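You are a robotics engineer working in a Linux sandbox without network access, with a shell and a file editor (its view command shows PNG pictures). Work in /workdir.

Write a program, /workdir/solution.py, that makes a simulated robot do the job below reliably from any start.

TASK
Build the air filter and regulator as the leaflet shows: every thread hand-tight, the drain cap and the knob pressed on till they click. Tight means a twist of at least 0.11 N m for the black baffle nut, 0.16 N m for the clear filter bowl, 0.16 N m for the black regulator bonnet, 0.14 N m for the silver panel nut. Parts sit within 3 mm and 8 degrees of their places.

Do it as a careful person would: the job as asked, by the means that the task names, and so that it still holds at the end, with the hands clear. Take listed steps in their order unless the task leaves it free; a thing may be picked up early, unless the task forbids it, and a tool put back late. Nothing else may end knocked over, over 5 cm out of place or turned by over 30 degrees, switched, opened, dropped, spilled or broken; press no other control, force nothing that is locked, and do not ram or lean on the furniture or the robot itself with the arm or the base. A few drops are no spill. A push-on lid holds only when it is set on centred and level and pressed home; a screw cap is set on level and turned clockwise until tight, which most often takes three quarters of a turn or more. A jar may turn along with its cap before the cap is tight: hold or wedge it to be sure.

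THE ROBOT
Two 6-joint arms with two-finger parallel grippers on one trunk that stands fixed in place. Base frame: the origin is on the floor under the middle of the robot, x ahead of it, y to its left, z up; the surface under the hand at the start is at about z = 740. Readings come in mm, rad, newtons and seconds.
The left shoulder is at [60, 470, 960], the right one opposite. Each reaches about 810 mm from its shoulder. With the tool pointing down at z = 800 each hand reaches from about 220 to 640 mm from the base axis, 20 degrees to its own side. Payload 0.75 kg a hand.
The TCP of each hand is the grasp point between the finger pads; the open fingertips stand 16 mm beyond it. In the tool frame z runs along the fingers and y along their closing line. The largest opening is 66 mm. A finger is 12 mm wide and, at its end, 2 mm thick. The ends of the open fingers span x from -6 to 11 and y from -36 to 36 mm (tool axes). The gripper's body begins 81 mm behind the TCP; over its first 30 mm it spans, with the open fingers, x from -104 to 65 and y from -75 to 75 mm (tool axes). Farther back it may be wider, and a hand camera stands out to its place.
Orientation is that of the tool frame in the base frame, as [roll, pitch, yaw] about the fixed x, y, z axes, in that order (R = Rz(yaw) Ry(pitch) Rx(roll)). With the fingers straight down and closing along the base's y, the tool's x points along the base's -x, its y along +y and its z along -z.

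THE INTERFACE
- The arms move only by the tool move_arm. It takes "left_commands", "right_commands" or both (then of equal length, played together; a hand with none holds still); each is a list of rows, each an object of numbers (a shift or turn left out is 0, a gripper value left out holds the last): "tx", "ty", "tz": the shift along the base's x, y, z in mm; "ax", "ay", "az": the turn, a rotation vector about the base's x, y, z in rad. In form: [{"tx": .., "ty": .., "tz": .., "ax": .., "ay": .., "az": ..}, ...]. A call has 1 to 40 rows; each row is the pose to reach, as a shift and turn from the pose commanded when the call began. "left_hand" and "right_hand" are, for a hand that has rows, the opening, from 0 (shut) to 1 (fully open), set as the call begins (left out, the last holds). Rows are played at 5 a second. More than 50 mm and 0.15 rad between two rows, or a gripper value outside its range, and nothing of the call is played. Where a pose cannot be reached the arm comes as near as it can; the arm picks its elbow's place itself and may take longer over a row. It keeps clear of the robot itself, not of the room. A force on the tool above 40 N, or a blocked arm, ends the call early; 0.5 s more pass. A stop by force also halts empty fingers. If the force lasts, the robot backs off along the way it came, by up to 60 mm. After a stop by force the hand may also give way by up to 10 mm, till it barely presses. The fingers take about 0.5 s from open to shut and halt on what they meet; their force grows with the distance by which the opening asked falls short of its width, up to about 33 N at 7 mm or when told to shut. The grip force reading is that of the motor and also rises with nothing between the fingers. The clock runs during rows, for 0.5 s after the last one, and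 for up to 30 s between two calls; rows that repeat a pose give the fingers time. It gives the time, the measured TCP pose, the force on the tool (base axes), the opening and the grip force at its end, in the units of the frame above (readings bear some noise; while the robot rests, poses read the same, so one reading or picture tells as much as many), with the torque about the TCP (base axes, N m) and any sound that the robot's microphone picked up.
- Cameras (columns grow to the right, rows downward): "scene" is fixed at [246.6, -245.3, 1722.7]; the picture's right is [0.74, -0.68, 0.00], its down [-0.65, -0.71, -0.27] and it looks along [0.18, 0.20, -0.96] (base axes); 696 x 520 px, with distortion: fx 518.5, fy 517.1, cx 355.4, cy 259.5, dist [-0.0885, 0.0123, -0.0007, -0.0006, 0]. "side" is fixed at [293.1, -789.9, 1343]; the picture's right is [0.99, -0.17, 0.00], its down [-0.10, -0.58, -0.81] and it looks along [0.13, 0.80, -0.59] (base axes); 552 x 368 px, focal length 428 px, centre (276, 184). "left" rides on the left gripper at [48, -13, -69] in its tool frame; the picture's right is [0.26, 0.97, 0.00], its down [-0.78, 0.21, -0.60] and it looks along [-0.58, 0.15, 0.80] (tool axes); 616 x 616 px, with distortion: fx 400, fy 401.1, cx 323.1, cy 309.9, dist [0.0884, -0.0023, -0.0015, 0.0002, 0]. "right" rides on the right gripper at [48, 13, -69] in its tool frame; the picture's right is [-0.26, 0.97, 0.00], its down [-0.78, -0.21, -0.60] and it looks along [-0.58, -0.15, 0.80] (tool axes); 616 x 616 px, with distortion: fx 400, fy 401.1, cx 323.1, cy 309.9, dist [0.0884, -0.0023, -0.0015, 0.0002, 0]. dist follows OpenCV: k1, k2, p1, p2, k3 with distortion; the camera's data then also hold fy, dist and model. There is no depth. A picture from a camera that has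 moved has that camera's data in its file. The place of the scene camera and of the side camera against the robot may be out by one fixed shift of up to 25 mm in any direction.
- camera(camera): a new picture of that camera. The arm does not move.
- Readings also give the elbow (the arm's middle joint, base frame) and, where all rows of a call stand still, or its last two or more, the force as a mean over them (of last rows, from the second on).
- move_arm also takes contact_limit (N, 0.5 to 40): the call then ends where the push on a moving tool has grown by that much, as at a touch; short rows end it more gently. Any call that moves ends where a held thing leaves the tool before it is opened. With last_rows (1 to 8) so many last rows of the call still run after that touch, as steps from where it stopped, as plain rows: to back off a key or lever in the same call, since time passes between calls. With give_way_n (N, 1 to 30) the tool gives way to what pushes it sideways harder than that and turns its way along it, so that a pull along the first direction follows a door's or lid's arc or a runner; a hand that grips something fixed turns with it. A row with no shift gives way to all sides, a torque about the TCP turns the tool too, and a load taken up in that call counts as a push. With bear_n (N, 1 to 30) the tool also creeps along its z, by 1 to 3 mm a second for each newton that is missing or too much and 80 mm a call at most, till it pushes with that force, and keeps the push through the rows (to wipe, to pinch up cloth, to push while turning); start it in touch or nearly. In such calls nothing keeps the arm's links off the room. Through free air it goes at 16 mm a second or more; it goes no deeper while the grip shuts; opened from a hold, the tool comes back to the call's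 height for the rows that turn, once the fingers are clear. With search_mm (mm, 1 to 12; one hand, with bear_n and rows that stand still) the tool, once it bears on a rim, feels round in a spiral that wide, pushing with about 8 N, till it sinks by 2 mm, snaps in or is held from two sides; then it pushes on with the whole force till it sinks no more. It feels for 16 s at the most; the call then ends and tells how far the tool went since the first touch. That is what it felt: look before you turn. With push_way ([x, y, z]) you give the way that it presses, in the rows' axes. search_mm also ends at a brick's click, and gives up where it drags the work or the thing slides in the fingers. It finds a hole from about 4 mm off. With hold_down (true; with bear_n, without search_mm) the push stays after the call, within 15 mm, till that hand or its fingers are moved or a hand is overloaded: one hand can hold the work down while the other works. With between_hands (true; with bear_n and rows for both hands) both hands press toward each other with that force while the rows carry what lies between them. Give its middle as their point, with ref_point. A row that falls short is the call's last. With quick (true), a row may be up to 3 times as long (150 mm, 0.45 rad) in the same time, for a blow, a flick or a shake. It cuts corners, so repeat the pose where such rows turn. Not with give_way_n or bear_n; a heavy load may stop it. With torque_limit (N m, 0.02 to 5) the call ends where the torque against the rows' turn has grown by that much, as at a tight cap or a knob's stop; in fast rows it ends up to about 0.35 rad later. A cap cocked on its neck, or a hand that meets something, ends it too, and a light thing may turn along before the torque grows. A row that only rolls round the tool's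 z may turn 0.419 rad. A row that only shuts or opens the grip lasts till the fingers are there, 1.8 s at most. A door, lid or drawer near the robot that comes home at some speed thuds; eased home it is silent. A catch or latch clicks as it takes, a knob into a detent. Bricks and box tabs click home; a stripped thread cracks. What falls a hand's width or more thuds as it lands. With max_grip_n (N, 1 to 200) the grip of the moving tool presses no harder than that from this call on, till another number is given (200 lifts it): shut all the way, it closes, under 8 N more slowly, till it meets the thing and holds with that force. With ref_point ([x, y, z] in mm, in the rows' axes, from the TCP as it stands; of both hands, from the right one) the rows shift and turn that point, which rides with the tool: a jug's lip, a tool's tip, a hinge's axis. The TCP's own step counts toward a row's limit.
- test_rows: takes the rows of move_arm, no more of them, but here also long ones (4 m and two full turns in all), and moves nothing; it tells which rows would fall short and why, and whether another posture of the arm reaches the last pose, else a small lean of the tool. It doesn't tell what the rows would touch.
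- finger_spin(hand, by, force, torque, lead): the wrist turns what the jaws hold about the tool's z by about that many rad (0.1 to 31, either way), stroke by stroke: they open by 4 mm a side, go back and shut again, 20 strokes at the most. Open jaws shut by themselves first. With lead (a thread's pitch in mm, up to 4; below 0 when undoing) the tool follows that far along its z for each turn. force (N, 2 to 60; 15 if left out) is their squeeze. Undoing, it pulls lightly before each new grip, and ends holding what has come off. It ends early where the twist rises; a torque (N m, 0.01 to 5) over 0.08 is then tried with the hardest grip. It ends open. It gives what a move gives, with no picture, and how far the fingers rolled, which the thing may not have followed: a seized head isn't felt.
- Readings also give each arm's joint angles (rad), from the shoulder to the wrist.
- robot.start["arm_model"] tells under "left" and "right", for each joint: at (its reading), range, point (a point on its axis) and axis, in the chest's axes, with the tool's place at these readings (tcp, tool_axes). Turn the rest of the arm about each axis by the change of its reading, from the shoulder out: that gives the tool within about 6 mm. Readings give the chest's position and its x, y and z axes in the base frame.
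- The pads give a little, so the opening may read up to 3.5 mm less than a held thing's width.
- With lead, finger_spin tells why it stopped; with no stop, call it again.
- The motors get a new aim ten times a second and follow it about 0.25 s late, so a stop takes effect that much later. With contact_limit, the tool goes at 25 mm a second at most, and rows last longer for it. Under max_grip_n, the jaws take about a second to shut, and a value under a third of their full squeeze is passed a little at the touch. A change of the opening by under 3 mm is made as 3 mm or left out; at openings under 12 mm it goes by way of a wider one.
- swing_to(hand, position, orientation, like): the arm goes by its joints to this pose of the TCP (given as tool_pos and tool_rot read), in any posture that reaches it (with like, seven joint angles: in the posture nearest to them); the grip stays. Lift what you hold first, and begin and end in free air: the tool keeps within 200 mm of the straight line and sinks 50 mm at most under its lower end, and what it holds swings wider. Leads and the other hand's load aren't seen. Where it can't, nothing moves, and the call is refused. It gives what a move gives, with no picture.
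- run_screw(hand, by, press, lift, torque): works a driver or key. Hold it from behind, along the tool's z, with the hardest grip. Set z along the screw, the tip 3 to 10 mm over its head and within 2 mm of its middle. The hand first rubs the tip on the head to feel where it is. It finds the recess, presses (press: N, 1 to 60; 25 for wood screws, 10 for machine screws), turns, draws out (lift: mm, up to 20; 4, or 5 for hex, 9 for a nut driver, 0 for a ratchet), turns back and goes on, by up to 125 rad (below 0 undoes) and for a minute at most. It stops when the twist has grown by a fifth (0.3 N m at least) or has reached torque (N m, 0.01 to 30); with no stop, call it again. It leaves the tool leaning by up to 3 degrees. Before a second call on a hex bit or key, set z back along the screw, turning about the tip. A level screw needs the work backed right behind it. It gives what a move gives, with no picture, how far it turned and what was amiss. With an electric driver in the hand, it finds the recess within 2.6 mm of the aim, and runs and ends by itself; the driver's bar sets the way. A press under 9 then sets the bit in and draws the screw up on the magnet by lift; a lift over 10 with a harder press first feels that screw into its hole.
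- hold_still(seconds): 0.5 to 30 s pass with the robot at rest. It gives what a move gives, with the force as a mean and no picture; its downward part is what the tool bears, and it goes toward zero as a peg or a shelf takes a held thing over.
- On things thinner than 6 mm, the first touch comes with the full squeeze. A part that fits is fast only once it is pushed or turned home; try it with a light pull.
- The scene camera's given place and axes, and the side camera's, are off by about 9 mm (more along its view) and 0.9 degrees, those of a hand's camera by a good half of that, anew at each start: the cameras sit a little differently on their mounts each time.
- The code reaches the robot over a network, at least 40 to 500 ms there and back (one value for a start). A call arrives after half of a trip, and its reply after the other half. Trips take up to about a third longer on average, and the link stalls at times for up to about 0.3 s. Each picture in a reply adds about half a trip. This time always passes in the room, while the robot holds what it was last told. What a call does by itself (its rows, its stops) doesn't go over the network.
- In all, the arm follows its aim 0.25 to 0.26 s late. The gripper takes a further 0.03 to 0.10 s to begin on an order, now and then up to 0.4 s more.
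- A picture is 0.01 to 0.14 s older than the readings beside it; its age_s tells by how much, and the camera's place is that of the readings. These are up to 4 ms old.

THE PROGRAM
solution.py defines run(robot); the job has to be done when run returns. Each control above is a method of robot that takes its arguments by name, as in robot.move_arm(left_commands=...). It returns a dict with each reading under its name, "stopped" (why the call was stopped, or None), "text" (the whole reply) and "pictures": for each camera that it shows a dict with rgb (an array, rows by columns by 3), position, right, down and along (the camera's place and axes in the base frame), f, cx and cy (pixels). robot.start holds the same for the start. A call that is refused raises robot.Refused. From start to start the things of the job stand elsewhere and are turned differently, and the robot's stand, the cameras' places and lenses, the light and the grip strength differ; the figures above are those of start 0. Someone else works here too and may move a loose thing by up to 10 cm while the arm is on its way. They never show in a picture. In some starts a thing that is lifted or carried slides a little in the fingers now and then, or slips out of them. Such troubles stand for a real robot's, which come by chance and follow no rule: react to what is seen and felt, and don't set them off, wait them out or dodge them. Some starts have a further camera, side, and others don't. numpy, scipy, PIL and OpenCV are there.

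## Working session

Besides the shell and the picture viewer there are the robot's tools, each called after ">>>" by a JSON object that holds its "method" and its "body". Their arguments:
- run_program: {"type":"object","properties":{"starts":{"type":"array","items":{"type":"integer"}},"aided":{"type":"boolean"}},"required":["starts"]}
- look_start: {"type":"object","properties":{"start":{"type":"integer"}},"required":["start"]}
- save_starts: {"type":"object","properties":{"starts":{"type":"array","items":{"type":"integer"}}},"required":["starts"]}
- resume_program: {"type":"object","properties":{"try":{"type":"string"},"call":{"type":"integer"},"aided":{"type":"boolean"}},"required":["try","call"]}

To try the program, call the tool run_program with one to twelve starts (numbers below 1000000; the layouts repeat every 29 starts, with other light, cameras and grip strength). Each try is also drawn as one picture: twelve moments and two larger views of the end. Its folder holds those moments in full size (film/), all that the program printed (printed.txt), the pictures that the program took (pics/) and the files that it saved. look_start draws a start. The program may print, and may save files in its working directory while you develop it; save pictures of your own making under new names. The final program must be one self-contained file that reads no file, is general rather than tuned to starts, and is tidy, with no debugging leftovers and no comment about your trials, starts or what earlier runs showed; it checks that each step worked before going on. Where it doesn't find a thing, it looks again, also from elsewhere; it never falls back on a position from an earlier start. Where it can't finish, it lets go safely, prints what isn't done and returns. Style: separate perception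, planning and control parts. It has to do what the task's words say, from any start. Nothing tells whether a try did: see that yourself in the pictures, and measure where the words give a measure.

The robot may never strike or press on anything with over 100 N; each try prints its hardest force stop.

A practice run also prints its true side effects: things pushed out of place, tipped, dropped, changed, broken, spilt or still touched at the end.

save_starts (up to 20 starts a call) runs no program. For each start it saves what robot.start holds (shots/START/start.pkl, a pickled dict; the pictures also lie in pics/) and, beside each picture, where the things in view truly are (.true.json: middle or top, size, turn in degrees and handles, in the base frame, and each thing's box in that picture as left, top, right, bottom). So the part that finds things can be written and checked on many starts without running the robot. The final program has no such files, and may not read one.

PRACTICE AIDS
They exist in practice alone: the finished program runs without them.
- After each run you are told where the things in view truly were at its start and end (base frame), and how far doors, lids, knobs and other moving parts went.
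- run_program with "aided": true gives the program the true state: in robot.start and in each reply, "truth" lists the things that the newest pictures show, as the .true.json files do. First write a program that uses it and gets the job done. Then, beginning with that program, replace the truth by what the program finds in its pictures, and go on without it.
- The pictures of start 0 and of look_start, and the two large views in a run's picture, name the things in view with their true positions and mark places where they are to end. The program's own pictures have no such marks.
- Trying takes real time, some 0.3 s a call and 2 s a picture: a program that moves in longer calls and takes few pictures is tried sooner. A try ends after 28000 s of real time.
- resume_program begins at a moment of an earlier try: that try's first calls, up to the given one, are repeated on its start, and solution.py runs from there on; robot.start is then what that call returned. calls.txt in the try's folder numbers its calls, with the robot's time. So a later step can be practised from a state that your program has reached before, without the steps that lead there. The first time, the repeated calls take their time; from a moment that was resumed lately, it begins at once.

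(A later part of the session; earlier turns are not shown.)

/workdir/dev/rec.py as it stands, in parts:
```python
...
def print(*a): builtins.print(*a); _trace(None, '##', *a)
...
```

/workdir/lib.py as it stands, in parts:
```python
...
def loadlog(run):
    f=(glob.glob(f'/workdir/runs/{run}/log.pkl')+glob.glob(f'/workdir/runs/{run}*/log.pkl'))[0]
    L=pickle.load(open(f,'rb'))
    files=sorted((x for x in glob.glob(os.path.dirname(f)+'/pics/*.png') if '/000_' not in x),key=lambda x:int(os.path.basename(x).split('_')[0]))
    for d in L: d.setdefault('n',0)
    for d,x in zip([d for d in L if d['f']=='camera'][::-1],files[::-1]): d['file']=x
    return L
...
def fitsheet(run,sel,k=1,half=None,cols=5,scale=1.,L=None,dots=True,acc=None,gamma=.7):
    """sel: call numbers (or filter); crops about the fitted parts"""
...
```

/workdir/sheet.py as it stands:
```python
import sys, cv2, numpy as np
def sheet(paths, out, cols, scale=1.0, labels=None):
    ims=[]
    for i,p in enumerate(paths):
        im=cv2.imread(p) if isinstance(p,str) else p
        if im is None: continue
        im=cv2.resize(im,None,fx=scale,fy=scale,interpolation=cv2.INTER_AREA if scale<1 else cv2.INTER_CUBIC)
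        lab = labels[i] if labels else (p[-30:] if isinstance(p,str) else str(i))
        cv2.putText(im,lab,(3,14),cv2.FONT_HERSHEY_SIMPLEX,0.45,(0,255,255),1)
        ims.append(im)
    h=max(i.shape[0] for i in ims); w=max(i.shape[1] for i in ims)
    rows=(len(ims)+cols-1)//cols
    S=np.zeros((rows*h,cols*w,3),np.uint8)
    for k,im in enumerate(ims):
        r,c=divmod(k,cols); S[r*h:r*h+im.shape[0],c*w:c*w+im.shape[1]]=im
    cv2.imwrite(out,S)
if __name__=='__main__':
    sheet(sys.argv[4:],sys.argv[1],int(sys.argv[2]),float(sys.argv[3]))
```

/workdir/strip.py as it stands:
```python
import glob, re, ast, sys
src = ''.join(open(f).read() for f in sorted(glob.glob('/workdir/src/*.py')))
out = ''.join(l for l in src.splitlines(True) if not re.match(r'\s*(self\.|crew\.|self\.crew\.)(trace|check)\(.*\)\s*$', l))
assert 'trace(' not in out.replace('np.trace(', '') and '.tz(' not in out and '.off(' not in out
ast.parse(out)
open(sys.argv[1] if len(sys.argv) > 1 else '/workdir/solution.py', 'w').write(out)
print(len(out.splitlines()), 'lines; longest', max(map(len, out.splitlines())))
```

>>> {"method": "run_program", "body": {"starts": [300,302,303,304,305,307,308,310,311], "aided": true}}

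```text
start 300: the program ran to its end; ended at 1193 s after 507 calls; force stops 0; side effects: none; picture: runs/046_start300/film.png
truly, at the start (base frame, mm): red bowl seal middle [395.0, 20.0, 761.0], turned -90.0 degrees; white swirl vane middle [395.0, 100.0, 758.0], turned -90.0 degrees; bronze filter element middle [395.0, 175.0, 768.0], turned -90.0 degrees; black bowl guard middle [515.0, 175.0, 782.0], turned -90.0 degrees; small valve spring middle [461.0, -265.0, 763.0], turned 102.0 degrees; brass poppet middle [370.0, -227.0, 767.0], turned -160.0 degrees; white valve seat middle [395.0, -400.0, 763.0], turned -90.0 degrees; black diaphragm middle [629.0, -86.0, 759.0], turned -73.0 degrees; green main spring middle [480.0, -325.0, 768.0], turned -90.0 degrees; steel spring button middle [379.0, -135.0, 759.0], turned -106.0 degrees; black baffle nut middle [331.0, 60.0, 754.0], turned 120.0 degrees; clear filter bowl middle [590.0, 90.0, 800.0], turned -90.0 degrees; orange drain cap middle [480.0, 95.0, 759.0], turned -90.0 degrees; black regulator bonnet middle [549.0, -399.0, 778.0], turned 7.0 degrees; silver panel nut middle [729.0, -381.0, 745.0], turned 118.0 degrees; blue adjusting knob middle [594.0, -291.0, 767.0], turned -139.0 degrees
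truly, at the end (base frame, mm): red bowl seal middle [395.0, 20.0, 761.0], turned -90.0 degrees; white swirl vane middle [395.0, 100.0, 758.0], turned -90.0 degrees; bronze filter element middle [512.0, 35.0, 768.0], turned 161.0 degrees; black bowl guard middle [515.0, 175.0, 782.0], turned -90.0 degrees; small valve spring middle [461.0, -265.0, 763.0], turned 102.0 degrees; brass poppet middle [370.0, -227.0, 767.0], turned -160.0 degrees; white valve seat middle [395.0, -400.0, 763.0], turned -90.0 degrees; black diaphragm middle [629.0, -86.0, 759.0], turned -73.0 degrees; green main spring middle [480.0, -325.0, 768.0], turned -90.0 degrees; steel spring button middle [511.0, -278.0, 759.0], turned -78.0 degrees; black baffle nut middle [422.0, -66.0, 759.0], turned -64.0 degrees; clear filter bowl middle [590.0, 90.0, 800.0], turned -90.0 degrees; orange drain cap middle [480.0, 95.0, 759.0], turned -90.0 degrees; black regulator bonnet middle [550.0, -394.0, 778.0], turned 71.0 degrees; silver panel nut middle [439.0, -119.0, 757.0], turned 32.0 degrees; blue adjusting knob middle [428.0, -193.0, 767.0], turned 149.0 degrees
black diaphragm [110] ['t0']
Setback, lay black baffle nut: it is not where it was
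black baffle nut [108, 180] ['t0']
steel spring button [90, 180] ['t0']
silver panel nut [90] ['t0']
blue adjusting knob [90, 180] ['t0']
steel spring button [49] ['t0']
bronze filter element [90] ['t180']
calls 507 real 996 cpu 161 MB 378

start 302: the program ran to its end; ended at 1536 s after 644 calls; force stops 0; side effects: none; picture: runs/046_start302/film.png
truly, at the start (base frame, mm): red bowl seal middle [345.0, 120.0, 761.0], turned -90.0 degrees; white swirl vane middle [345.0, 200.0, 758.0], turned -90.0 degrees; bronze filter element middle [345.0, 275.0, 768.0], turned -90.0 degrees; black bowl guard middle [465.0, 275.0, 782.0], turned -90.0 degrees; small valve spring middle [362.0, -213.0, 763.0], turned -78.0 degrees; brass poppet middle [369.0, -82.0, 767.0], turned -178.0 degrees; white valve seat middle [345.0, -300.0, 763.0], turned -90.0 degrees; black diaphragm middle [437.0, -197.0, 759.0], turned -39.0 degrees; green main spring middle [435.0, -307.0, 768.0], turned -59.0 degrees; steel spring button middle [296.0, -47.0, 759.0], turned 37.0 degrees; black baffle nut middle [308.0, 30.0, 759.0], turned -63.0 degrees; clear filter bowl middle [540.0, 190.0, 800.0], turned -90.0 degrees; orange drain cap middle [430.0, 195.0, 759.0], turned -90.0 degrees; black regulator bonnet middle [510.0, -336.0, 778.0], turned -84.0 degrees; silver panel nut middle [623.0, -102.0, 745.0], turned 113.0 degrees; blue adjusting knob middle [618.0, -245.0, 761.0], turned 112.0 degrees
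truly, at the end (base frame, mm): red bowl seal middle [345.0, 120.0, 761.0], turned -90.0 degrees; white swirl vane middle [345.0, 200.0, 758.0], turned -90.0 degrees; bronze filter element middle [345.0, 275.0, 768.0], turned -90.0 degrees; black bowl guard middle [342.0, -34.0, 782.0], turned -18.0 degrees; small valve spring middle [362.0, -213.0, 763.0], turned -77.0 degrees; brass poppet middle [369.0, -82.0, 767.0], turned -178.0 degrees; white valve seat middle [345.0, -300.0, 763.0], turned -90.0 degrees; black diaphragm middle [450.0, -176.0, 759.0], turned -179.0 degrees; green main spring middle [435.0, -307.0, 768.0], turned -59.0 degrees; steel spring button middle [391.0, -260.0, 759.0], turned -157.0 degrees; black baffle nut middle [365.0, 23.0, 759.0], turned -145.0 degrees; clear filter bowl middle [535.0, 255.0, 800.0], turned -100.0 degrees; orange drain cap middle [430.0, 195.0, 759.0], turned -90.0 degrees; black regulator bonnet middle [532.0, -188.0, 796.0], turned -159.0 degrees; silver panel nut middle [623.0, -102.0, 745.0], turned 113.0 degrees; blue adjusting knob middle [402.0, -142.0, 767.0], turned 38.0 degrees
black diaphragm [110, 180] ['t0']
black baffle nut [108, 180] ['t0']
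steel spring button [90, 180] ['t0']
black bowl guard [90] ['t0']
Setback, lay blue adjusting knob: it is not where it was
blue adjusting knob [90, 180] ['t0']
black regulator bonnet [90, 180] ['t0']
clear filter bowl [90] ['t0']
calls 644 real 1342 cpu 241 MB 386

start 303: the program ran to its end; ended at 1347 s after 611 calls; force stops 0; side effects: none; picture: runs/046_start303/film.png
truly, at the start (base frame, mm): red bowl seal middle [345.0, 120.0, 761.0], turned -90.0 degrees; white swirl vane middle [345.0, 200.0, 758.0], turned -90.0 degrees; bronze filter element middle [345.0, 275.0, 768.0], turned -90.0 degrees; black bowl guard middle [465.0, 275.0, 782.0], turned -90.0 degrees; small valve spring middle [399.0, -88.0, 763.0], turned -115.0 degrees; brass poppet middle [316.0, -182.0, 767.0], turned 136.0 degrees; white valve seat middle [345.0, -300.0, 763.0], turned -90.0 degrees; black diaphragm middle [334.0, -37.0, 759.0], turned -9.0 degrees; green main spring middle [274.0, -301.0, 751.0], turned -93.0 degrees; steel spring button middle [416.0, -270.0, 759.0], turned -54.0 degrees; black baffle nut middle [553.0, 281.0, 759.0], turned -73.0 degrees; clear filter bowl middle [540.0, 190.0, 800.0], turned -90.0 degrees; orange drain cap middle [430.0, 195.0, 759.0], turned -90.0 degrees; black regulator bonnet middle [502.0, -326.0, 778.0], turned 109.0 degrees; silver panel nut middle [591.0, -79.0, 757.0], turned 142.0 degrees; blue adjusting knob middle [623.0, -268.0, 755.0], turned -93.0 degrees
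truly, at the end (base frame, mm): red bowl seal middle [345.0, 120.0, 761.0], turned -90.0 degrees; white swirl vane middle [330.0, 207.0, 758.0], turned -68.0 degrees; bronze filter element middle [345.0, 275.0, 768.0], turned -90.0 degrees; black bowl guard middle [475.0, 267.0, 782.0], turned -68.0 degrees; small valve spring middle [399.0, -88.0, 763.0], turned -115.0 degrees; brass poppet middle [461.0, 135.0, 767.0], turned -135.0 degrees; white valve seat middle [345.0, -300.0, 763.0], turned -90.0 degrees; black diaphragm middle [331.0, -68.0, 759.0], turned 74.0 degrees; green main spring middle [274.0, -301.0, 751.0], turned -93.0 degrees; steel spring button middle [390.0, -32.0, 759.0], turned 2.0 degrees; black baffle nut middle [367.0, 26.0, 759.0], turned 72.0 degrees; clear filter bowl middle [540.0, 190.0, 800.0], turned -90.0 degrees; orange drain cap middle [430.0, 195.0, 759.0], turned -90.0 degrees; black regulator bonnet middle [506.0, -325.0, 778.0], turned 22.0 degrees; silver panel nut middle [591.0, -79.0, 757.0], turned 142.0 degrees; blue adjusting knob middle [391.0, -177.0, 767.0], turned 94.0 degrees
black diaphragm [110, 180] ['t0']
black baffle nut [108, 180] ['t0']
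steel spring button [90, 180] ['t0']
blue adjusting knob [90, 180] ['t0']
brass poppet [90, 113] ['t0']
black bowl guard [90] ['t0']
white swirl vane [90] ['t0']
calls 611 real 1208 cpu 199 MB 362

start 304: the program ran to its end; ended at 1274 s after 551 calls; force stops 0; side effects: none; picture: runs/046_start304/film.png
truly, at the start (base frame, mm): red bowl seal middle [345.0, 170.0, 761.0], turned -90.0 degrees; white swirl vane middle [345.0, 250.0, 758.0], turned -90.0 degrees; bronze filter element middle [345.0, 325.0, 768.0], turned -90.0 degrees; black bowl guard middle [465.0, 325.0, 782.0], turned -90.0 degrees; small valve spring middle [276.0, -187.0, 751.0], turned -86.0 degrees; brass poppet middle [390.0, -51.0, 767.0], turned 135.0 degrees; white valve seat middle [345.0, -250.0, 763.0], turned -90.0 degrees; black diaphragm middle [420.0, -273.0, 759.0], turned -165.0 degrees; green main spring middle [430.0, -175.0, 768.0], turned -90.0 degrees; steel spring button middle [479.0, -245.0, 759.0], turned 167.0 degrees; black baffle nut middle [280.0, 6.0, 754.0], turned 13.0 degrees; clear filter bowl middle [540.0, 240.0, 800.0], turned -90.0 degrees; orange drain cap middle [430.0, 245.0, 759.0], turned -90.0 degrees; black regulator bonnet middle [575.0, -276.0, 778.0], turned 162.0 degrees; silver panel nut middle [485.0, -116.0, 757.0], turned 12.0 degrees; blue adjusting knob middle [631.0, -178.0, 755.0], turned -34.0 degrees
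truly, at the end (base frame, mm): red bowl seal middle [345.0, 170.0, 761.0], turned -90.0 degrees; white swirl vane middle [345.0, 250.0, 758.0], turned -90.0 degrees; bronze filter element middle [451.0, 186.0, 768.0], turned 37.0 degrees; black bowl guard middle [391.0, 112.0, 782.0], turned 18.0 degrees; small valve spring middle [276.0, -187.0, 751.0], turned -86.0 degrees; brass poppet middle [473.0, -236.0, 767.0], turned -105.0 degrees; white valve seat middle [345.0, -250.0, 763.0], turned -90.0 degrees; black diaphragm middle [539.0, -177.0, 759.0], turned 13.0 degrees; green main spring middle [430.0, -175.0, 768.0], turned -90.0 degrees; steel spring button middle [353.0, 63.0, 759.0], turned 84.0 degrees; black baffle nut middle [330.0, -21.0, 759.0], turned 144.0 degrees; clear filter bowl middle [540.0, 240.0, 800.0], turned -90.0 degrees; orange drain cap middle [430.0, 245.0, 759.0], turned -90.0 degrees; black regulator bonnet middle [576.0, -271.0, 778.0], turned 77.0 degrees; silver panel nut middle [485.0, -116.0, 757.0], turned 12.0 degrees; blue adjusting knob middle [392.0, -42.0, 767.0], turned -64.0 degrees
!! 63 move_arm heard: thud
black diaphragm [110, 180] ['t0']
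black baffle nut [108, 180] ['t0']
steel spring button [90, 180] ['t0']
brass poppet [90, 113] ['t0']
bronze filter element [90] ['t0']
blue adjusting knob [90, 180] ['t0']
black bowl guard [90] ['t180']
calls 551 real 1110 cpu 188 MB 306

start 305: the program ran to its end; ended at 1750 s after 688 calls; force stops 0; side effects: none; picture: runs/046_start305/film.png
truly, at the start (base frame, mm): red bowl seal middle [345.0, 120.0, 761.0], turned -90.0 degrees; white swirl vane middle [345.0, 200.0, 758.0], turned -90.0 degrees; bronze filter element middle [345.0, 275.0, 768.0], turned -90.0 degrees; black bowl guard middle [465.0, 275.0, 782.0], turned -90.0 degrees; small valve spring middle [392.0, -174.0, 763.0], turned -49.0 degrees; brass poppet middle [274.0, -197.0, 748.0], turned -81.0 degrees; white valve seat middle [345.0, -300.0, 763.0], turned -90.0 degrees; black diaphragm middle [440.0, -150.0, 759.0], turned -90.0 degrees; green main spring middle [400.0, -294.0, 768.0], turned 93.0 degrees; steel spring button middle [381.0, -249.0, 759.0], turned -144.0 degrees; black baffle nut middle [553.0, 322.0, 756.0], turned 114.0 degrees; clear filter bowl middle [540.0, 190.0, 800.0], turned -90.0 degrees; orange drain cap middle [430.0, 195.0, 759.0], turned -90.0 degrees; black regulator bonnet middle [499.0, -293.0, 778.0], turned 5.0 degrees; silver panel nut middle [525.0, -169.0, 757.0], turned 22.0 degrees; blue adjusting knob middle [615.0, -242.0, 761.0], turned 72.0 degrees
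truly, at the end (base frame, mm): red bowl seal middle [345.0, 120.0, 761.0], turned -90.0 degrees; white swirl vane middle [462.0, 134.0, 758.0], turned 137.0 degrees; bronze filter element middle [345.0, 275.0, 768.0], turned -90.0 degrees; black bowl guard middle [465.0, 275.0, 782.0], turned -90.0 degrees; small valve spring middle [392.0, -174.0, 763.0], turned -49.0 degrees; brass poppet middle [331.0, -47.0, 767.0], turned -75.0 degrees; white valve seat middle [330.0, -285.0, 763.0], turned -68.0 degrees; black diaphragm middle [371.0, -86.0, 759.0], turned 82.0 degrees; green main spring middle [400.0, -294.0, 768.0], turned 93.0 degrees; steel spring button middle [389.0, -22.0, 759.0], turned -104.0 degrees; black baffle nut middle [337.0, 10.0, 759.0], turned 29.0 degrees; clear filter bowl middle [540.0, 190.0, 800.0], turned -90.0 degrees; orange drain cap middle [430.0, 195.0, 759.0], turned -90.0 degrees; black regulator bonnet middle [500.0, -298.0, 778.0], turned -76.0 degrees; silver panel nut middle [525.0, -169.0, 757.0], turned 22.0 degrees; blue adjusting knob middle [389.0, 52.0, 767.0], turned 0.0 degrees
black diaphragm [110, 180] ['t0']
black baffle nut [108, 180] ['t0']
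steel spring button [90, 180] ['t0']
blue adjusting knob [90, 180] ['t0']
brass poppet [90, 113] ['t0']
!! 606 move_arm stopped in row 7 (right hand): the held thing left the tool [reset]
Setback, right white valve seat: stopped in row 7 (right hand): the held thing left the tool; the commanded pose is now the measured one
white valve seat [90] ['t0']
white swirl vane [90] ['t0']
calls 688 real 1435 cpu 242 MB 358

start 307: the program ran to its end; ended at 1524 s after 591 calls; force stops 0; side effects: none; picture: runs/046_start307/film.png
truly, at the start (base frame, mm): red bowl seal middle [395.0, 120.0, 761.0], turned -90.0 degrees; white swirl vane middle [395.0, 200.0, 758.0], turned -90.0 degrees; bronze filter element middle [395.0, 275.0, 768.0], turned -90.0 degrees; black bowl guard middle [515.0, 275.0, 782.0], turned -90.0 degrees; small valve spring middle [351.0, -84.0, 763.0], turned -146.0 degrees; brass poppet middle [426.0, -140.0, 767.0], turned -174.0 degrees; white valve seat middle [395.0, -300.0, 763.0], turned -90.0 degrees; black diaphragm middle [490.0, -150.0, 759.0], turned -90.0 degrees; green main spring middle [446.0, -250.0, 768.0], turned -36.0 degrees; steel spring button middle [333.0, -250.0, 747.0], turned 146.0 degrees; black baffle nut middle [329.0, 12.0, 753.0], turned 64.0 degrees; clear filter bowl middle [590.0, 190.0, 800.0], turned -90.0 degrees; orange drain cap middle [480.0, 195.0, 759.0], turned -90.0 degrees; black regulator bonnet middle [635.0, -332.0, 778.0], turned -159.0 degrees; silver panel nut middle [605.0, -227.0, 757.0], turned -26.0 degrees; blue adjusting knob middle [610.0, -156.0, 767.0], turned -177.0 degrees
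truly, at the end (base frame, mm): red bowl seal middle [395.0, 120.0, 761.0], turned -90.0 degrees; white swirl vane middle [439.0, 51.0, 758.0], turned -178.0 degrees; bronze filter element middle [395.0, 275.0, 768.0], turned -90.0 degrees; black bowl guard middle [515.0, 275.0, 782.0], turned -90.0 degrees; small valve spring middle [351.0, -84.0, 763.0], turned -146.0 degrees; brass poppet middle [426.0, -140.0, 767.0], turned -174.0 degrees; white valve seat middle [395.0, -300.0, 763.0], turned -90.0 degrees; black diaphragm middle [530.0, -293.0, 759.0], turned 172.0 degrees; green main spring middle [446.0, -250.0, 768.0], turned -36.0 degrees; steel spring button middle [380.0, 15.0, 759.0], turned 154.0 degrees; black baffle nut middle [421.0, -63.0, 759.0], turned -171.0 degrees; clear filter bowl middle [584.0, 170.0, 800.0], turned -96.0 degrees; orange drain cap middle [480.0, 195.0, 759.0], turned -90.0 degrees; black regulator bonnet middle [525.0, -179.0, 796.0], turned -81.0 degrees; silver panel nut middle [584.0, -239.0, 757.0], turned -45.0 degrees; blue adjusting knob middle [610.0, -156.0, 767.0], turned -177.0 degrees
Setback, right black diaphragm: it is not where it was
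black diaphragm [110, 180] ['t0']
black baffle nut [108, 180] ['t0']
steel spring button [90, 180] ['t0']
black regulator bonnet [90, 180] ['t0']
white swirl vane [90] ['t0']
clear filter bowl [90] ['t0']
silver panel nut [90] ['t0']
calls 591 real 1357 cpu 276 MB 369

start 308: the program ran to its end; ended at 1483 s after 669 calls; force stops 0; side effects: none; picture: runs/046_start308/film.png
truly, at the start (base frame, mm): red bowl seal middle [345.0, 70.0, 761.0], turned -90.0 degrees; white swirl vane middle [345.0, 150.0, 758.0], turned -90.0 degrees; bronze filter element middle [345.0, 225.0, 768.0], turned -90.0 degrees; black bowl guard middle [465.0, 225.0, 782.0], turned -90.0 degrees; small valve spring middle [312.0, -122.0, 763.0], turned 131.0 degrees; brass poppet middle [355.0, -212.0, 767.0], turned -176.0 degrees; white valve seat middle [345.0, -350.0, 763.0], turned -90.0 degrees; black diaphragm middle [477.0, 87.0, 759.0], turned -101.0 degrees; green main spring middle [382.0, -307.0, 768.0], turned -155.0 degrees; steel spring button middle [475.0, -341.0, 759.0], turned -96.0 degrees; black baffle nut middle [279.0, 128.0, 754.0], turned -109.0 degrees; clear filter bowl middle [540.0, 140.0, 800.0], turned -90.0 degrees; orange drain cap middle [430.0, 145.0, 759.0], turned -90.0 degrees; black regulator bonnet middle [573.0, -337.0, 778.0], turned 124.0 degrees; silver panel nut middle [556.0, -224.0, 757.0], turned 106.0 degrees; blue adjusting knob middle [585.0, -119.0, 767.0], turned 60.0 degrees
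truly, at the end (base frame, mm): red bowl seal middle [345.0, 70.0, 761.0], turned -90.0 degrees; white swirl vane middle [345.0, 150.0, 758.0], turned -90.0 degrees; bronze filter element middle [330.0, 240.0, 768.0], turned 73.0 degrees; black bowl guard middle [465.0, 225.0, 782.0], turned -90.0 degrees; small valve spring middle [312.0, -122.0, 763.0], turned 131.0 degrees; brass poppet middle [378.0, -94.0, 767.0], turned 4.0 degrees; white valve seat middle [345.0, -350.0, 763.0], turned -90.0 degrees; black diaphragm middle [337.0, -28.0, 759.0], turned 25.0 degrees; green main spring middle [382.0, -307.0, 768.0], turned -155.0 degrees; steel spring button middle [390.0, 14.0, 759.0], turned 61.0 degrees; black baffle nut middle [464.0, 85.0, 759.0], turned 54.0 degrees; clear filter bowl middle [540.0, 140.0, 800.0], turned -90.0 degrees; orange drain cap middle [402.0, -202.0, 759.0], turned 148.0 degrees; black regulator bonnet middle [576.0, -334.0, 778.0], turned 48.0 degrees; silver panel nut middle [556.0, -224.0, 757.0], turned 106.0 degrees; blue adjusting knob middle [474.0, -227.0, 767.0], turned 114.0 degrees
black diaphragm [110] ['t0']
black baffle nut [108, 180] ['t0']
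Setback, lay steel spring button: it is not where it was
!! 282 move_arm stopped in row 5 (right hand): the held thing left the tool [reset]
Setback, right steel spring button: stopped in row 5 (right hand): the held thing left the tool; the commanded pose is now the measured one
steel spring button [90, 180] ['t0']
brass poppet [90, 113] ['t0']
blue adjusting knob [90, 180] ['t0']
bronze filter element [90] ['t0']
orange drain cap [90, 180] ['t0']
calls 669 real 1316 cpu 225 MB 315

start 310: the program ran to its end; ended at 2100 s after 784 calls; force stops 1, the hardest at 40 N; side effects: none; picture: runs/046_start310/film.png
truly, at the start (base frame, mm): red bowl seal middle [345.0, 70.0, 761.0], turned -90.0 degrees; white swirl vane middle [345.0, 150.0, 758.0], turned -90.0 degrees; bronze filter element middle [345.0, 225.0, 768.0], turned -90.0 degrees; black bowl guard middle [465.0, 225.0, 782.0], turned -90.0 degrees; small valve spring middle [387.0, -226.0, 763.0], turned 8.0 degrees; brass poppet middle [362.0, -222.0, 760.0], turned 48.0 degrees; white valve seat middle [345.0, -350.0, 763.0], turned -90.0 degrees; black diaphragm middle [582.0, 31.0, 759.0], turned 91.0 degrees; green main spring middle [607.0, -47.0, 756.0], turned -178.0 degrees; steel spring button middle [283.0, -394.0, 747.0], turned -40.0 degrees; black baffle nut middle [321.0, -106.0, 759.0], turned 64.0 degrees; clear filter bowl middle [540.0, 140.0, 800.0], turned -90.0 degrees; orange drain cap middle [430.0, 145.0, 759.0], turned -90.0 degrees; black regulator bonnet middle [423.0, -308.0, 778.0], turned 46.0 degrees; silver panel nut middle [626.0, -327.0, 745.0], turned -163.0 degrees; blue adjusting knob middle [587.0, -193.0, 767.0], turned 151.0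 degrees
truly, at the end (base frame, mm): red bowl seal middle [345.0, 70.0, 761.0], turned -90.0 degrees; white swirl vane middle [488.0, -229.0, 758.0], turned -32.0 degrees; bronze filter element middle [345.0, 225.0, 768.0], turned -90.0 degrees; black bowl guard middle [465.0, 225.0, 782.0], turned -90.0 degrees; small valve spring middle [387.0, -226.0, 763.0], turned 8.0 degrees; brass poppet middle [362.0, -222.0, 760.0], turned 48.0 degrees; white valve seat middle [331.0, -335.0, 763.0], turned -112.0 degrees; black diaphragm middle [582.0, 31.0, 759.0], turned 91.0 degrees; green main spring middle [607.0, -47.0, 756.0], turned -178.0 degrees; steel spring button middle [365.0, -131.0, 759.0], turned 71.0 degrees; black baffle nut middle [324.0, -65.0, 759.0], turned 81.0 degrees; clear filter bowl middle [540.0, 140.0, 800.0], turned -90.0 degrees; orange drain cap middle [378.0, -11.0, 759.0], turned -20.0 degrees; black regulator bonnet middle [423.0, -308.0, 778.0], turned 46.0 degrees; silver panel nut middle [626.0, -327.0, 745.0], turned -163.0 degrees; blue adjusting knob middle [587.0, -193.0, 767.0], turned 151.0 degrees
black diaphragm [110, 180] ['t0']
black baffle nut [108, 180] ['t0']
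!! 171 move_arm stopped in row 4 (right hand): the force on the tool passed its limit at 40 N (the readings are from after the stop) [reset]
Setback, lay steel spring button: stopped in row 4 (right hand): the force on the tool passed its limit at 40 N (the readings are from after the stop); the commanded pose is now the measured one
steel spring button [90, 180] ['t0']
white swirl vane [90] ['t0']
Setback, right steel spring button: it is nowhere to be seen
Setback, right steel spring button: it is nowhere to be seen
steel spring button [49] ['t0']
Setback, right orange drain cap: it is not where it was
orange drain cap [90, 180] ['t0']
white valve seat [90] ['t0']
calls 784 real 1932 cpu 560 MB 390

start 311: the program ran to its end; ended at 1281 s after 561 calls; force stops 0; side effects: none; picture: runs/046_start311/film.png
truly, at the start (base frame, mm): red bowl seal middle [395.0, 120.0, 761.0], turned -90.0 degrees; white swirl vane middle [395.0, 200.0, 758.0], turned -90.0 degrees; bronze filter element middle [395.0, 275.0, 768.0], turned -90.0 degrees; black bowl guard middle [515.0, 275.0, 782.0], turned -90.0 degrees; small valve spring middle [468.0, -171.0, 763.0], turned 145.0 degrees; brass poppet middle [426.0, -211.0, 767.0], turned 115.0 degrees; white valve seat middle [395.0, -300.0, 763.0], turned -90.0 degrees; black diaphragm middle [349.0, -18.0, 759.0], turned -89.0 degrees; green main spring middle [431.0, -380.0, 751.0], turned 0.0 degrees; steel spring button middle [474.0, -279.0, 759.0], turned 105.0 degrees; black baffle nut middle [519.0, 138.0, 759.0], turned 5.0 degrees; clear filter bowl middle [590.0, 190.0, 800.0], turned -90.0 degrees; orange drain cap middle [480.0, 195.0, 759.0], turned -90.0 degrees; black regulator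 bonnet middle [554.0, -312.0, 778.0], turned -93.0 degrees; silver panel nut middle [568.0, -179.0, 757.0], turned 138.0 degrees; blue adjusting knob middle [681.0, -198.0, 755.0], turned -109.0 degrees
truly, at the end (base frame, mm): red bowl seal middle [395.0, 120.0, 761.0], turned -90.0 degrees; white swirl vane middle [395.0, 200.0, 758.0], turned -90.0 degrees; bronze filter element middle [395.0, 275.0, 768.0], turned -90.0 degrees; black bowl guard middle [515.0, 275.0, 782.0], turned -90.0 degrees; small valve spring middle [468.0, -171.0, 763.0], turned 145.0 degrees; brass poppet middle [440.0, -284.0, 767.0], turned -95.0 degrees; white valve seat middle [379.0, 51.0, 763.0], turned -58.0 degrees; black diaphragm middle [418.0, -82.0, 759.0], turned -19.0 degrees; green main spring middle [431.0, -380.0, 751.0], turned 0.0 degrees; steel spring button middle [378.0, -9.0, 759.0], turned -94.0 degrees; black baffle nut middle [434.0, 56.0, 759.0], turned 99.0 degrees; clear filter bowl middle [438.0, -10.0, 800.0], turned -113.0 degrees; orange drain cap middle [582.0, 171.0, 759.0], turned -143.0 degrees; black regulator bonnet middle [559.0, -312.0, 778.0], turned -9.0 degrees; silver panel nut middle [568.0, -179.0, 757.0], turned 138.0 degrees; blue adjusting knob middle [681.0, -198.0, 755.0], turned -109.0 degrees
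black diaphragm [110] ['t0']
black baffle nut [108, 180] ['t0']
steel spring button [90, 180] ['t0']
clear filter bowl [90] ['t0']
orange drain cap [90, 180] ['t0']
white valve seat [90] ['t0']
brass poppet [90, 113] ['t0']
calls 561 real 1136 cpu 178 MB 399
```

```bash
cd /workdir; python3 - < strip.py; rm -rf src_046; cp -r src src_046
for r in runs/046_start*; do echo "== $r"; grep "WHERE\|CANNOT\|Setback" $r/trace.txt | sed -E 's/ WHERE [a-z]+ ([a-z]+ )?([a-z]+) ([0-9]+) .* t([0-9]+)$/ \2:\3\/\4/; s/^[0-9]+ ([a-z]+:)/\1/; s/## Setback, //' | cut -c1-60 | awk '{split($1,a,":"); if(a[1]==last && NF==1) printf " %s", a[2]; else printf " | %s", $0; last=a[1]}'; echo; done; echo; grep -h "pick .* h1/w39" runs/046*/trace.txt | awk '{printf "%s ", $NF}'; echo;  grep -h "pick .* h1/w34" runs/046*/trace.txt | awk '{printf "%s ", $NF}'
```

```text
2573 lines; longest 120
== runs/046_start300
 | diaphragm:0/0 | 38 CANNOT LAY 110 | diaphragm:0/0 | nut:26/25 | 49 lay black baffle nut: it is not where it was | nut:0/0 114/113 180/180 114/113 0/0 | button:0/0 90/90 180/180 89/90 0/0 | nut:0/0 90/90 0/0 | knob:0/0 90/90 180/180 90/90 0/0 | button:0/0 46/46 0/0 | element:0/0 90/90 0/180
== runs/046_start302
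 | diaphragm:0/0 140/140 180/180 141/140 0/0 | nut:0/0 116/113 180/180 114/113 0/0 | button:0/0 90/90 180/180 90/90 0/0 | guard:0/0 90/90 0/0 | knob:17/17 | 392 lay blue adjusting knob: it is not where it was | knob:0/0 90/90 180/180 90/90 0/0 | bonnet:91/91 91/91 180/180 91/91 0/0 | bowl:0/0 90/90 0/0
== runs/046_start303
 | diaphragm:0/0 140/140 180/180 139/140 0/0 | nut:0/0 114/113 180/180 114/113 0/0 | button:0/0 90/90 180/180 90/90 0/0 | knob:0/0 90/90 180/180 89/90 0/0 | poppet:0/0 91/90 90/90 0/0 | guard:0/0 90/90 0/0 | vane:0/0 89/90 0/0
== runs/046_start304
 | diaphragm:0/0 0/0 | 65 CANNOT LAY 180 | diaphragm:0/0 | nut:22/24 114/113 180/180 114/113 0/0 | button:0/0 89/90 180/180 91/90 0/0 | poppet:0/0 90/90 90/90 0/0 | element:0/0 90/90 0/0 | knob:0/0 90/90 180/180 90/90 0/0 | guard:0/0 89/90 0/180
== runs/046_start305
 | diaphragm:0/0 140/140 180/180 140/140 0/0 | nut:41/41 113/113 180/180 114/113 0/0 | button:0/0 90/90 180/180 90/90 0/0 | knob:19/19 90/90 180/180 90/90 0/0 | poppet:90/90 89/90 89/90 90/90 0/0 | seat:0/0 90/90 | 606 right white valve seat: stopped in row 7 (right hand): t | seat:90/90 0/0 | vane:0/0 89/90 0/0
== runs/046_start307
 | diaphragm:0/0 140/140 180/180 | 105 right black diaphragm: it is not where it was | diaphragm:140/140 0/0 | nut:24/22 113/113 180/180 117/113 0/0 | button:0/0 87/90 | 321 CANNOT LAY 180 | button:90/90 0/0 | bonnet:90/90 90/91 | 415 CANNOT LAY 180 | bonnet:90/91 0/0 | vane:0/0 90/90 0/0 | bowl:0/0 91/90 0/0 | nut:0/0 89/90 0/0
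== runs/046_start308
 | diaphragm:0/0 180/180 139/140 0/0 | nut:22/23 114/113 180/180 114/113 0/0 | button:0/0 91/90 | 238 lay steel spring button: it is not where it was | button:180/180 180/180 | 282 right steel spring button: stopped in row 5 (right hand) | button:180/180 90/90 0/0 | poppet:0/0 90/90 90/90 0/0 | knob:0/0 90/90 180/180 89/90 0/0 | element:0/0 90/90 0/0 | cap:0/0 90/90 180/180 90/90 0/0
== runs/046_start310
 | diaphragm:0/0 | 47 CANNOT LAY 110 | diaphragm:0/0 | 49 CANNOT LAY 180 | diaphragm:0/0 | nut:0/0 114/113 180/180 114/113 0/0 | button:0/0 | 171 lay steel spring button: stopped in row 4 (right hand):  | button:0/0 90/90 180/180 90/90 0/0 | vane:0/0 89/90 0/0 | button:0/0 | 478 right steel spring button: it is nowhere to be seen | 560 right steel spring button: it is nowhere to be seen | button:47/48 0/0 | cap:0/0 90/90 180/180 92/90 | 706 right orange drain cap: it is not where it was | cap:89/90 0/0 | seat:0/0 89/89 0/0
== runs/046_start311
 | diaphragm:0/0 140/140 180/180 140/140 0/0 | nut:0/0 114/113 180/180 113/113 0/0 | button:0/0 89/90 180/180 89/90 0/0 | bowl:0/0 90/90 0/0 | cap:0/0 90/90 | 414 CANNOT LAY 180 | cap:91/90 0/0 | seat:0/0 90/90 0/0 | poppet:0/0 90/90 91/90 0/0

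34.7 34.7 34.0 34.0 33.0 34.3 34.0 33.7 34.0 33.9 34.2 34.2 33.9 35.4 35.5 35.9 
33.3 32.0 33.1 33.1 33.3 32.0 33.2 33.2 33.2 32.1 33.3 33.3 32.7 31.8 33.3 33.3 32.6 33.2 
```

```bash
cd /workdir && python3 - <<'E'
exec(open('lib.py').read())
for run,name,a,b in [('046_start300','black baffle nut',38,56),('046_start302','blue adjusting knob',380,400),('046_start307','black diaphragm',95,125),('046_start308','steel spring button',225,250),('046_start310','orange drain cap',695,715),('046_start310','steel spring button',155,185),('046_start304','black diaphragm',50,68)]:
    L=loadlog(run); last=None; print('==',run,name)
    for d in L:
        if not a<=d['n']<=b: continue
        for t in d['r'].get('truth',[]):
            if t['name']==name:
                k=(t['centre'],t['tilt'])
                if k!=last: print('  ',d['n'],k,end='')
                last=k
    print()
    for l in open('runs/%s/trace.txt'%run):
        if a<=int(l.split()[0])<=b and 'WHERE' not in l: print('     ',l.strip()[:130])
E
```

```text
== 046_start300 black baffle nut
   38 ([331.0, 60.0, 754.0], 25)   48 ([321.0, 122.0, 748.0], 0)   49 ([320.0, 136.0, 747.0], 0)
      38 found black diaphragm 0.84 e3
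      38 CANNOT LAY 110
      40 found black diaphragm 0.85 e3
      40 ## black diaphragm [110] ['t0']
      40 CHECK black baffle nut
      45 found black baffle nut 0.36 e3
      45 LAY 108
      45 carry black baffle nut False 3.1 left h11/w22/r14 t-65 s180 c0 [-207.2  129.    -3.6  -25.2   -2.9]
      49 ## Setback, lay black baffle nut: it is not where it was
== 046_start302 blue adjusting knob
   380 ([618.0, -245.0, 761.0], 17)   390 ([621.0, -253.0, 760.0], 14)   391 ([640.0, -311.0, 755.0], 0)
      385 found black bowl guard 0.65 e5
      385 ## black bowl guard [90] ['t0']
      385 CHECK blue adjusting knob
      387 found blue adjusting knob 0.76 e7
      387 LAY 90
      387 carry blue adjusting knob False 2.9 right h17/w42/r14 t-55 s180 c0 [ 123.8 -182.    -7.6   17.1   -0.2]
      392 ## Setback, lay blue adjusting knob: it is not where it was
== 046_start307 black diaphragm
   95 ([416.0, -34.0, 759.0], 180)   104 ([423.0, -89.0, 761.0], 149)   105 ([423.0, -87.0, 761.0], 140)
      101 found black diaphragm 0.56 e5
      101 RIGHT to 137
      101 carry black diaphragm False 1.9 right h1/w39/r14 t-160 s180 c0 [-124.2   29.2   12.1   -0.     0. ]
      105 ## Setback, right black diaphragm: it is not where it was
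      116 found black diaphragm 0.48 e5
      116 RIGHT to 40
      116 carry black diaphragm False 3.8 right h1/w39/r14 t-90 s180 c0 [-117.9  -20.1   11.9   11.2  -34.9]
      125  miss right [ 0.4 -0.2 -0.7  0.1 -0.2  0. ]
== 046_start308 steel spring button
   225 ([375.0, -95.0, 766.0], 89)   226 ([377.0, -94.0, 763.0], 89)   227 ([377.0, -94.0, 763.0], 90)   237 ([394.0, -43.0, 759.0], 180)
      234 found steel spring button 0.33 e2
      234 LAY 180
      234 carry steel spring button False 5.4 right h9/w22/r14 t-125 s20 c0 [-107.9   13.4    8.7  -40.    41.1]
      238 ## Setback, lay steel spring button: it is not where it was
      247 found steel spring button 0.57 e2
      247 LAY 180
      247 carry steel spring button False 1.8 right h9/w22/r14 t-180 s340 c0 [-96.1  70.1  13.2   0.1   0. ]
== 046_start310 orange drain cap
   695 ([377.0, -11.0, 786.0], 90)   696 ([377.0, -11.0, 766.0], 90)   697 ([377.0, -10.0, 761.0], 90)   698 ([379.0, -10.0, 760.0], 90)   705 ([375.0, -94.0, 761.0], 90)   706 ([374.0, -95.0, 760.0], 90)
      703 found orange drain cap 0.47 e3
      703 RIGHT to 0
      703 carry orange drain cap False 3.9 left h8/w17/r14 t50 s10 c0 [-111.2    0.2    6.4    1.5   57.2]
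      706 ## Setback, right orange drain cap: it is not where it was
== 046_start310 steel spring button
   155 ([283.0, -394.0, 747.0], 0)
      155 found black baffle nut 0.57 e2
      155 ## black baffle nut [108, 180] ['t0']
      155 CHECK steel spring button
      159 found steel spring button 0.48 e4
      159 LAY 90
      159 carry steel spring button False 4.1 right h11/w22/r14 t-45 s180 c0 [-206.5 -280.9  -14.3   -0.    -0. ]
      168  miss right [ 0.1 -0.8  4.3  0.1 -0.8  0.5]
      169  miss right [ 0.7 -0.9  4.2  0.3 -1.1  0.7]
      170  miss right [ 0.7 -1.   4.2  0.3 -1.1  0.7]
      171 ## !! 171 move_arm stopped in row 4 (right hand): the force on the tool passed its limit at 40 N (the readings are from after 
      171 ## Setback, lay steel spring button: stopped in row 4 (right hand): the force on the tool passed its limit at 40 N (the readin
      181 found steel spring button 0.55 e4
      181 LAY 90
      181 carry steel spring button False 4.2 right h11/w22/r14 t-35 s180 c0 [-206.1 -280.1  -14.3   -0.    -0. ]
== 046_start304 black diaphragm
   50 ([420.0, -273.0, 759.0], 0)   53 ([419.0, -274.0, 759.0], 0)   54 ([418.0, -274.0, 783.0], 0)   56 ([534.0, -190.0, 791.0], 111)   58 ([534.0, -190.0, 771.0], 109)   59 ([535.0, -190.0, 769.0], 109)   60 ([531.0, -194.0, 764.0], 128)   61 ([531.0, -195.0, 792.0], 130)   62 ([531.0, -195.0, 902.0], 130)   63 ([539.0, -177.0, 759.0], 0)
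      52  miss right [ 0.1 -0.7 -0.5 -0.1  0.1 -0.1]
      53 pick right h8/w14/r14 t60 s120 c0 12.0
      55 held 1 [ 0.4  0.2 -0.6  0.1 -1.4 -0.1]
      63 ## !! 63 move_arm heard: thud
      65 found black diaphragm 0.90 e4
      65 CANNOT LAY 180
      67 found black diaphragm 0.91 e4
      67 ## black diaphragm [110, 180] ['t0']
      67 CHECK black baffle nut
```

```bash
cd /workdir && python3 - <<'E'
exec(open('lib.py').read())
L=loadlog('046_start310')
for d in L:
    if 164<=d['n']<=172 and d['f']!='camera':
        r=d['r']; print(d['n'],r['right_tool_pos'],r['right_ft_force'],r['right_wrist_torque'],r['right_joint angles'],r['right_elbow'])
d=[d for d in L if d['n']==167][0]; f=d['fits'][-1]; print(f['tools']['right'])
fitsheet('046_start310',lambda d:d['n'] in (163,165,167) or 400<=d['n']<=416 or 562<=d['n']<=572,L=L,cols=5,scale=.5)
for l in open('runs/046_start310/trace.txt'):
    if 385<=int(l.split()[0])<=600: print(l.strip()[:140])
E
```

```text
164 [286.9, -405.0, 778.1] [-5.1, 1.2, 5.1] [0.22, 0.1, 0.1] [-0.335, 0.417, 0.0, 2.513, 1.073, 0.887, 0.257] [226.1, -528.0, 1209.9]
166 [286.8, -405.0, 767.4] [-6.2, -0.2, 11.6] [0.09, -0.06, 0.04] [-0.335, 0.463, 0.0, 2.508, 1.105, 0.869, 0.204] [237.0, -531.9, 1202.0]
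168 [287.3, -405.2, 767.0] [-11.8, -5.6, 27.7] [-0.11, -0.31, -0.09] [-0.339, 0.466, 0.0, 2.508, 1.112, 0.871, 0.182] [236.8, -533.0, 1201.0]
169 [287.9, -405.3, 766.9] [-17.0, -7.1, 31.1] [-0.07, -0.43, -0.18] [-0.342, 0.471, 0.0, 2.506, 1.115, 0.874, 0.171] [238.1, -532.9, 1200.1]
170 [287.9, -405.4, 766.9] [-14.4, -8.7, 33.3] [0.23, -0.54, 0.12] [-0.342, 0.471, 0.0, 2.506, 1.114, 0.874, 0.171] [238.1, -532.9, 1200.1]
171 [287.9, -405.3, 767.1] [0.8, 0.2, 0.6] [0.03, 0.02, 0.07] [-0.344, 0.471, 0.0, 2.505, 1.114, 0.876, 0.168] [238.0, -534.0, 1200.1]
172 [287.6, -405.3, 767.0] [0.0, -0.5, -0.8] [0.19, -0.03, -0.05] [-0.344, 0.471, 0.0, 2.505, 1.114, 0.876, 0.173] [238.0, -534.0, 1200.1]
(array([[  -0.01,    1.  ,   -0.01,  286.  ],
       [   0.71,    0.01,    0.71, -405.65],
       [   0.71,    0.  ,   -0.71,  765.77],
       [   0.  ,    0.  ,    0.  ,    1.  ]]), 35.5)
385  miss right [-0.4 -0.5 -0.9 -0.3  0.  -0.1]
386 pick right h11/w22/r14 t-30 s90 c0 20.7
388 held 1 [ 0.2 -0.2 -0.1  0.6  2.   0.4]
443 found steel spring button 0.00 e-1
448 examined steel spring button False [  0.   -0.  114.3  -0.   -0. ] TRUE [-126.0, -21.0, -1.0] y22 t48
453 examined steel spring button False [ 24.7  14.2 130.3 -35.5   0.1] TRUE [-126.0, -21.0, -1.0] y22 t48
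458 examined steel spring button False [ -0.   -0.  114.3  -0.   -0. ] TRUE [-126.0, -21.0, -1.0] y22 t48
463 examined steel spring button False [  0.   -0.  114.3  -0.   -0. ] TRUE [-126.0, -21.0, -1.0] y22 t48
468 examined steel spring button False [ -0.   -0.  114.3  -0.   -0. ] TRUE [-126.0, -21.0, -1.0] y22 t48
473 examined steel spring button False [-35.2  -0.9  25.4 -57.1   0.4] TRUE [-126.0, -21.0, -1.0] y22 t48
478 examined steel spring button False [-47.7   2.   36.9  56.7  -5.1] TRUE [-126.0, -21.0, -1.0] y22 t48
478 ## Setback, right steel spring button: it is nowhere to be seen
525 found steel spring button 0.00 e-1
530 examined steel spring button False [  0.   -0.  114.3  -0.   -0. ] TRUE [-126.0, -21.0, -1.0] y22 t48
535 examined steel spring button False [ 11.6  13.5 112.6  36.   -0.2] TRUE [-126.0, -21.0, -1.0] y22 t48
540 examined steel spring button False [ -0.   -0.  114.3  -0.   -0. ] TRUE [-126.0, -21.0, -1.0] y22 t48
545 examined steel spring button False [ 26.1  31.5 160.1 -39.7  -2.6] TRUE [-126.0, -21.0, -1.0] y22 t48
550 examined steel spring button False [ -0.   -0.  114.3  -0.   -0. ] TRUE [-126.0, -21.0, -1.0] y22 t48
555 examined steel spring button False [-41.1  -4.5  32.1  57.3   1.2] TRUE [-126.0, -21.0, -1.0] y22 t48
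560 examined steel spring button False [-32.7  49.7  65.  -57.   -5.7] TRUE [-126.0, -21.0, -1.0] y22 t48
560 ## Setback, right steel spring button: it is nowhere to be seen
```

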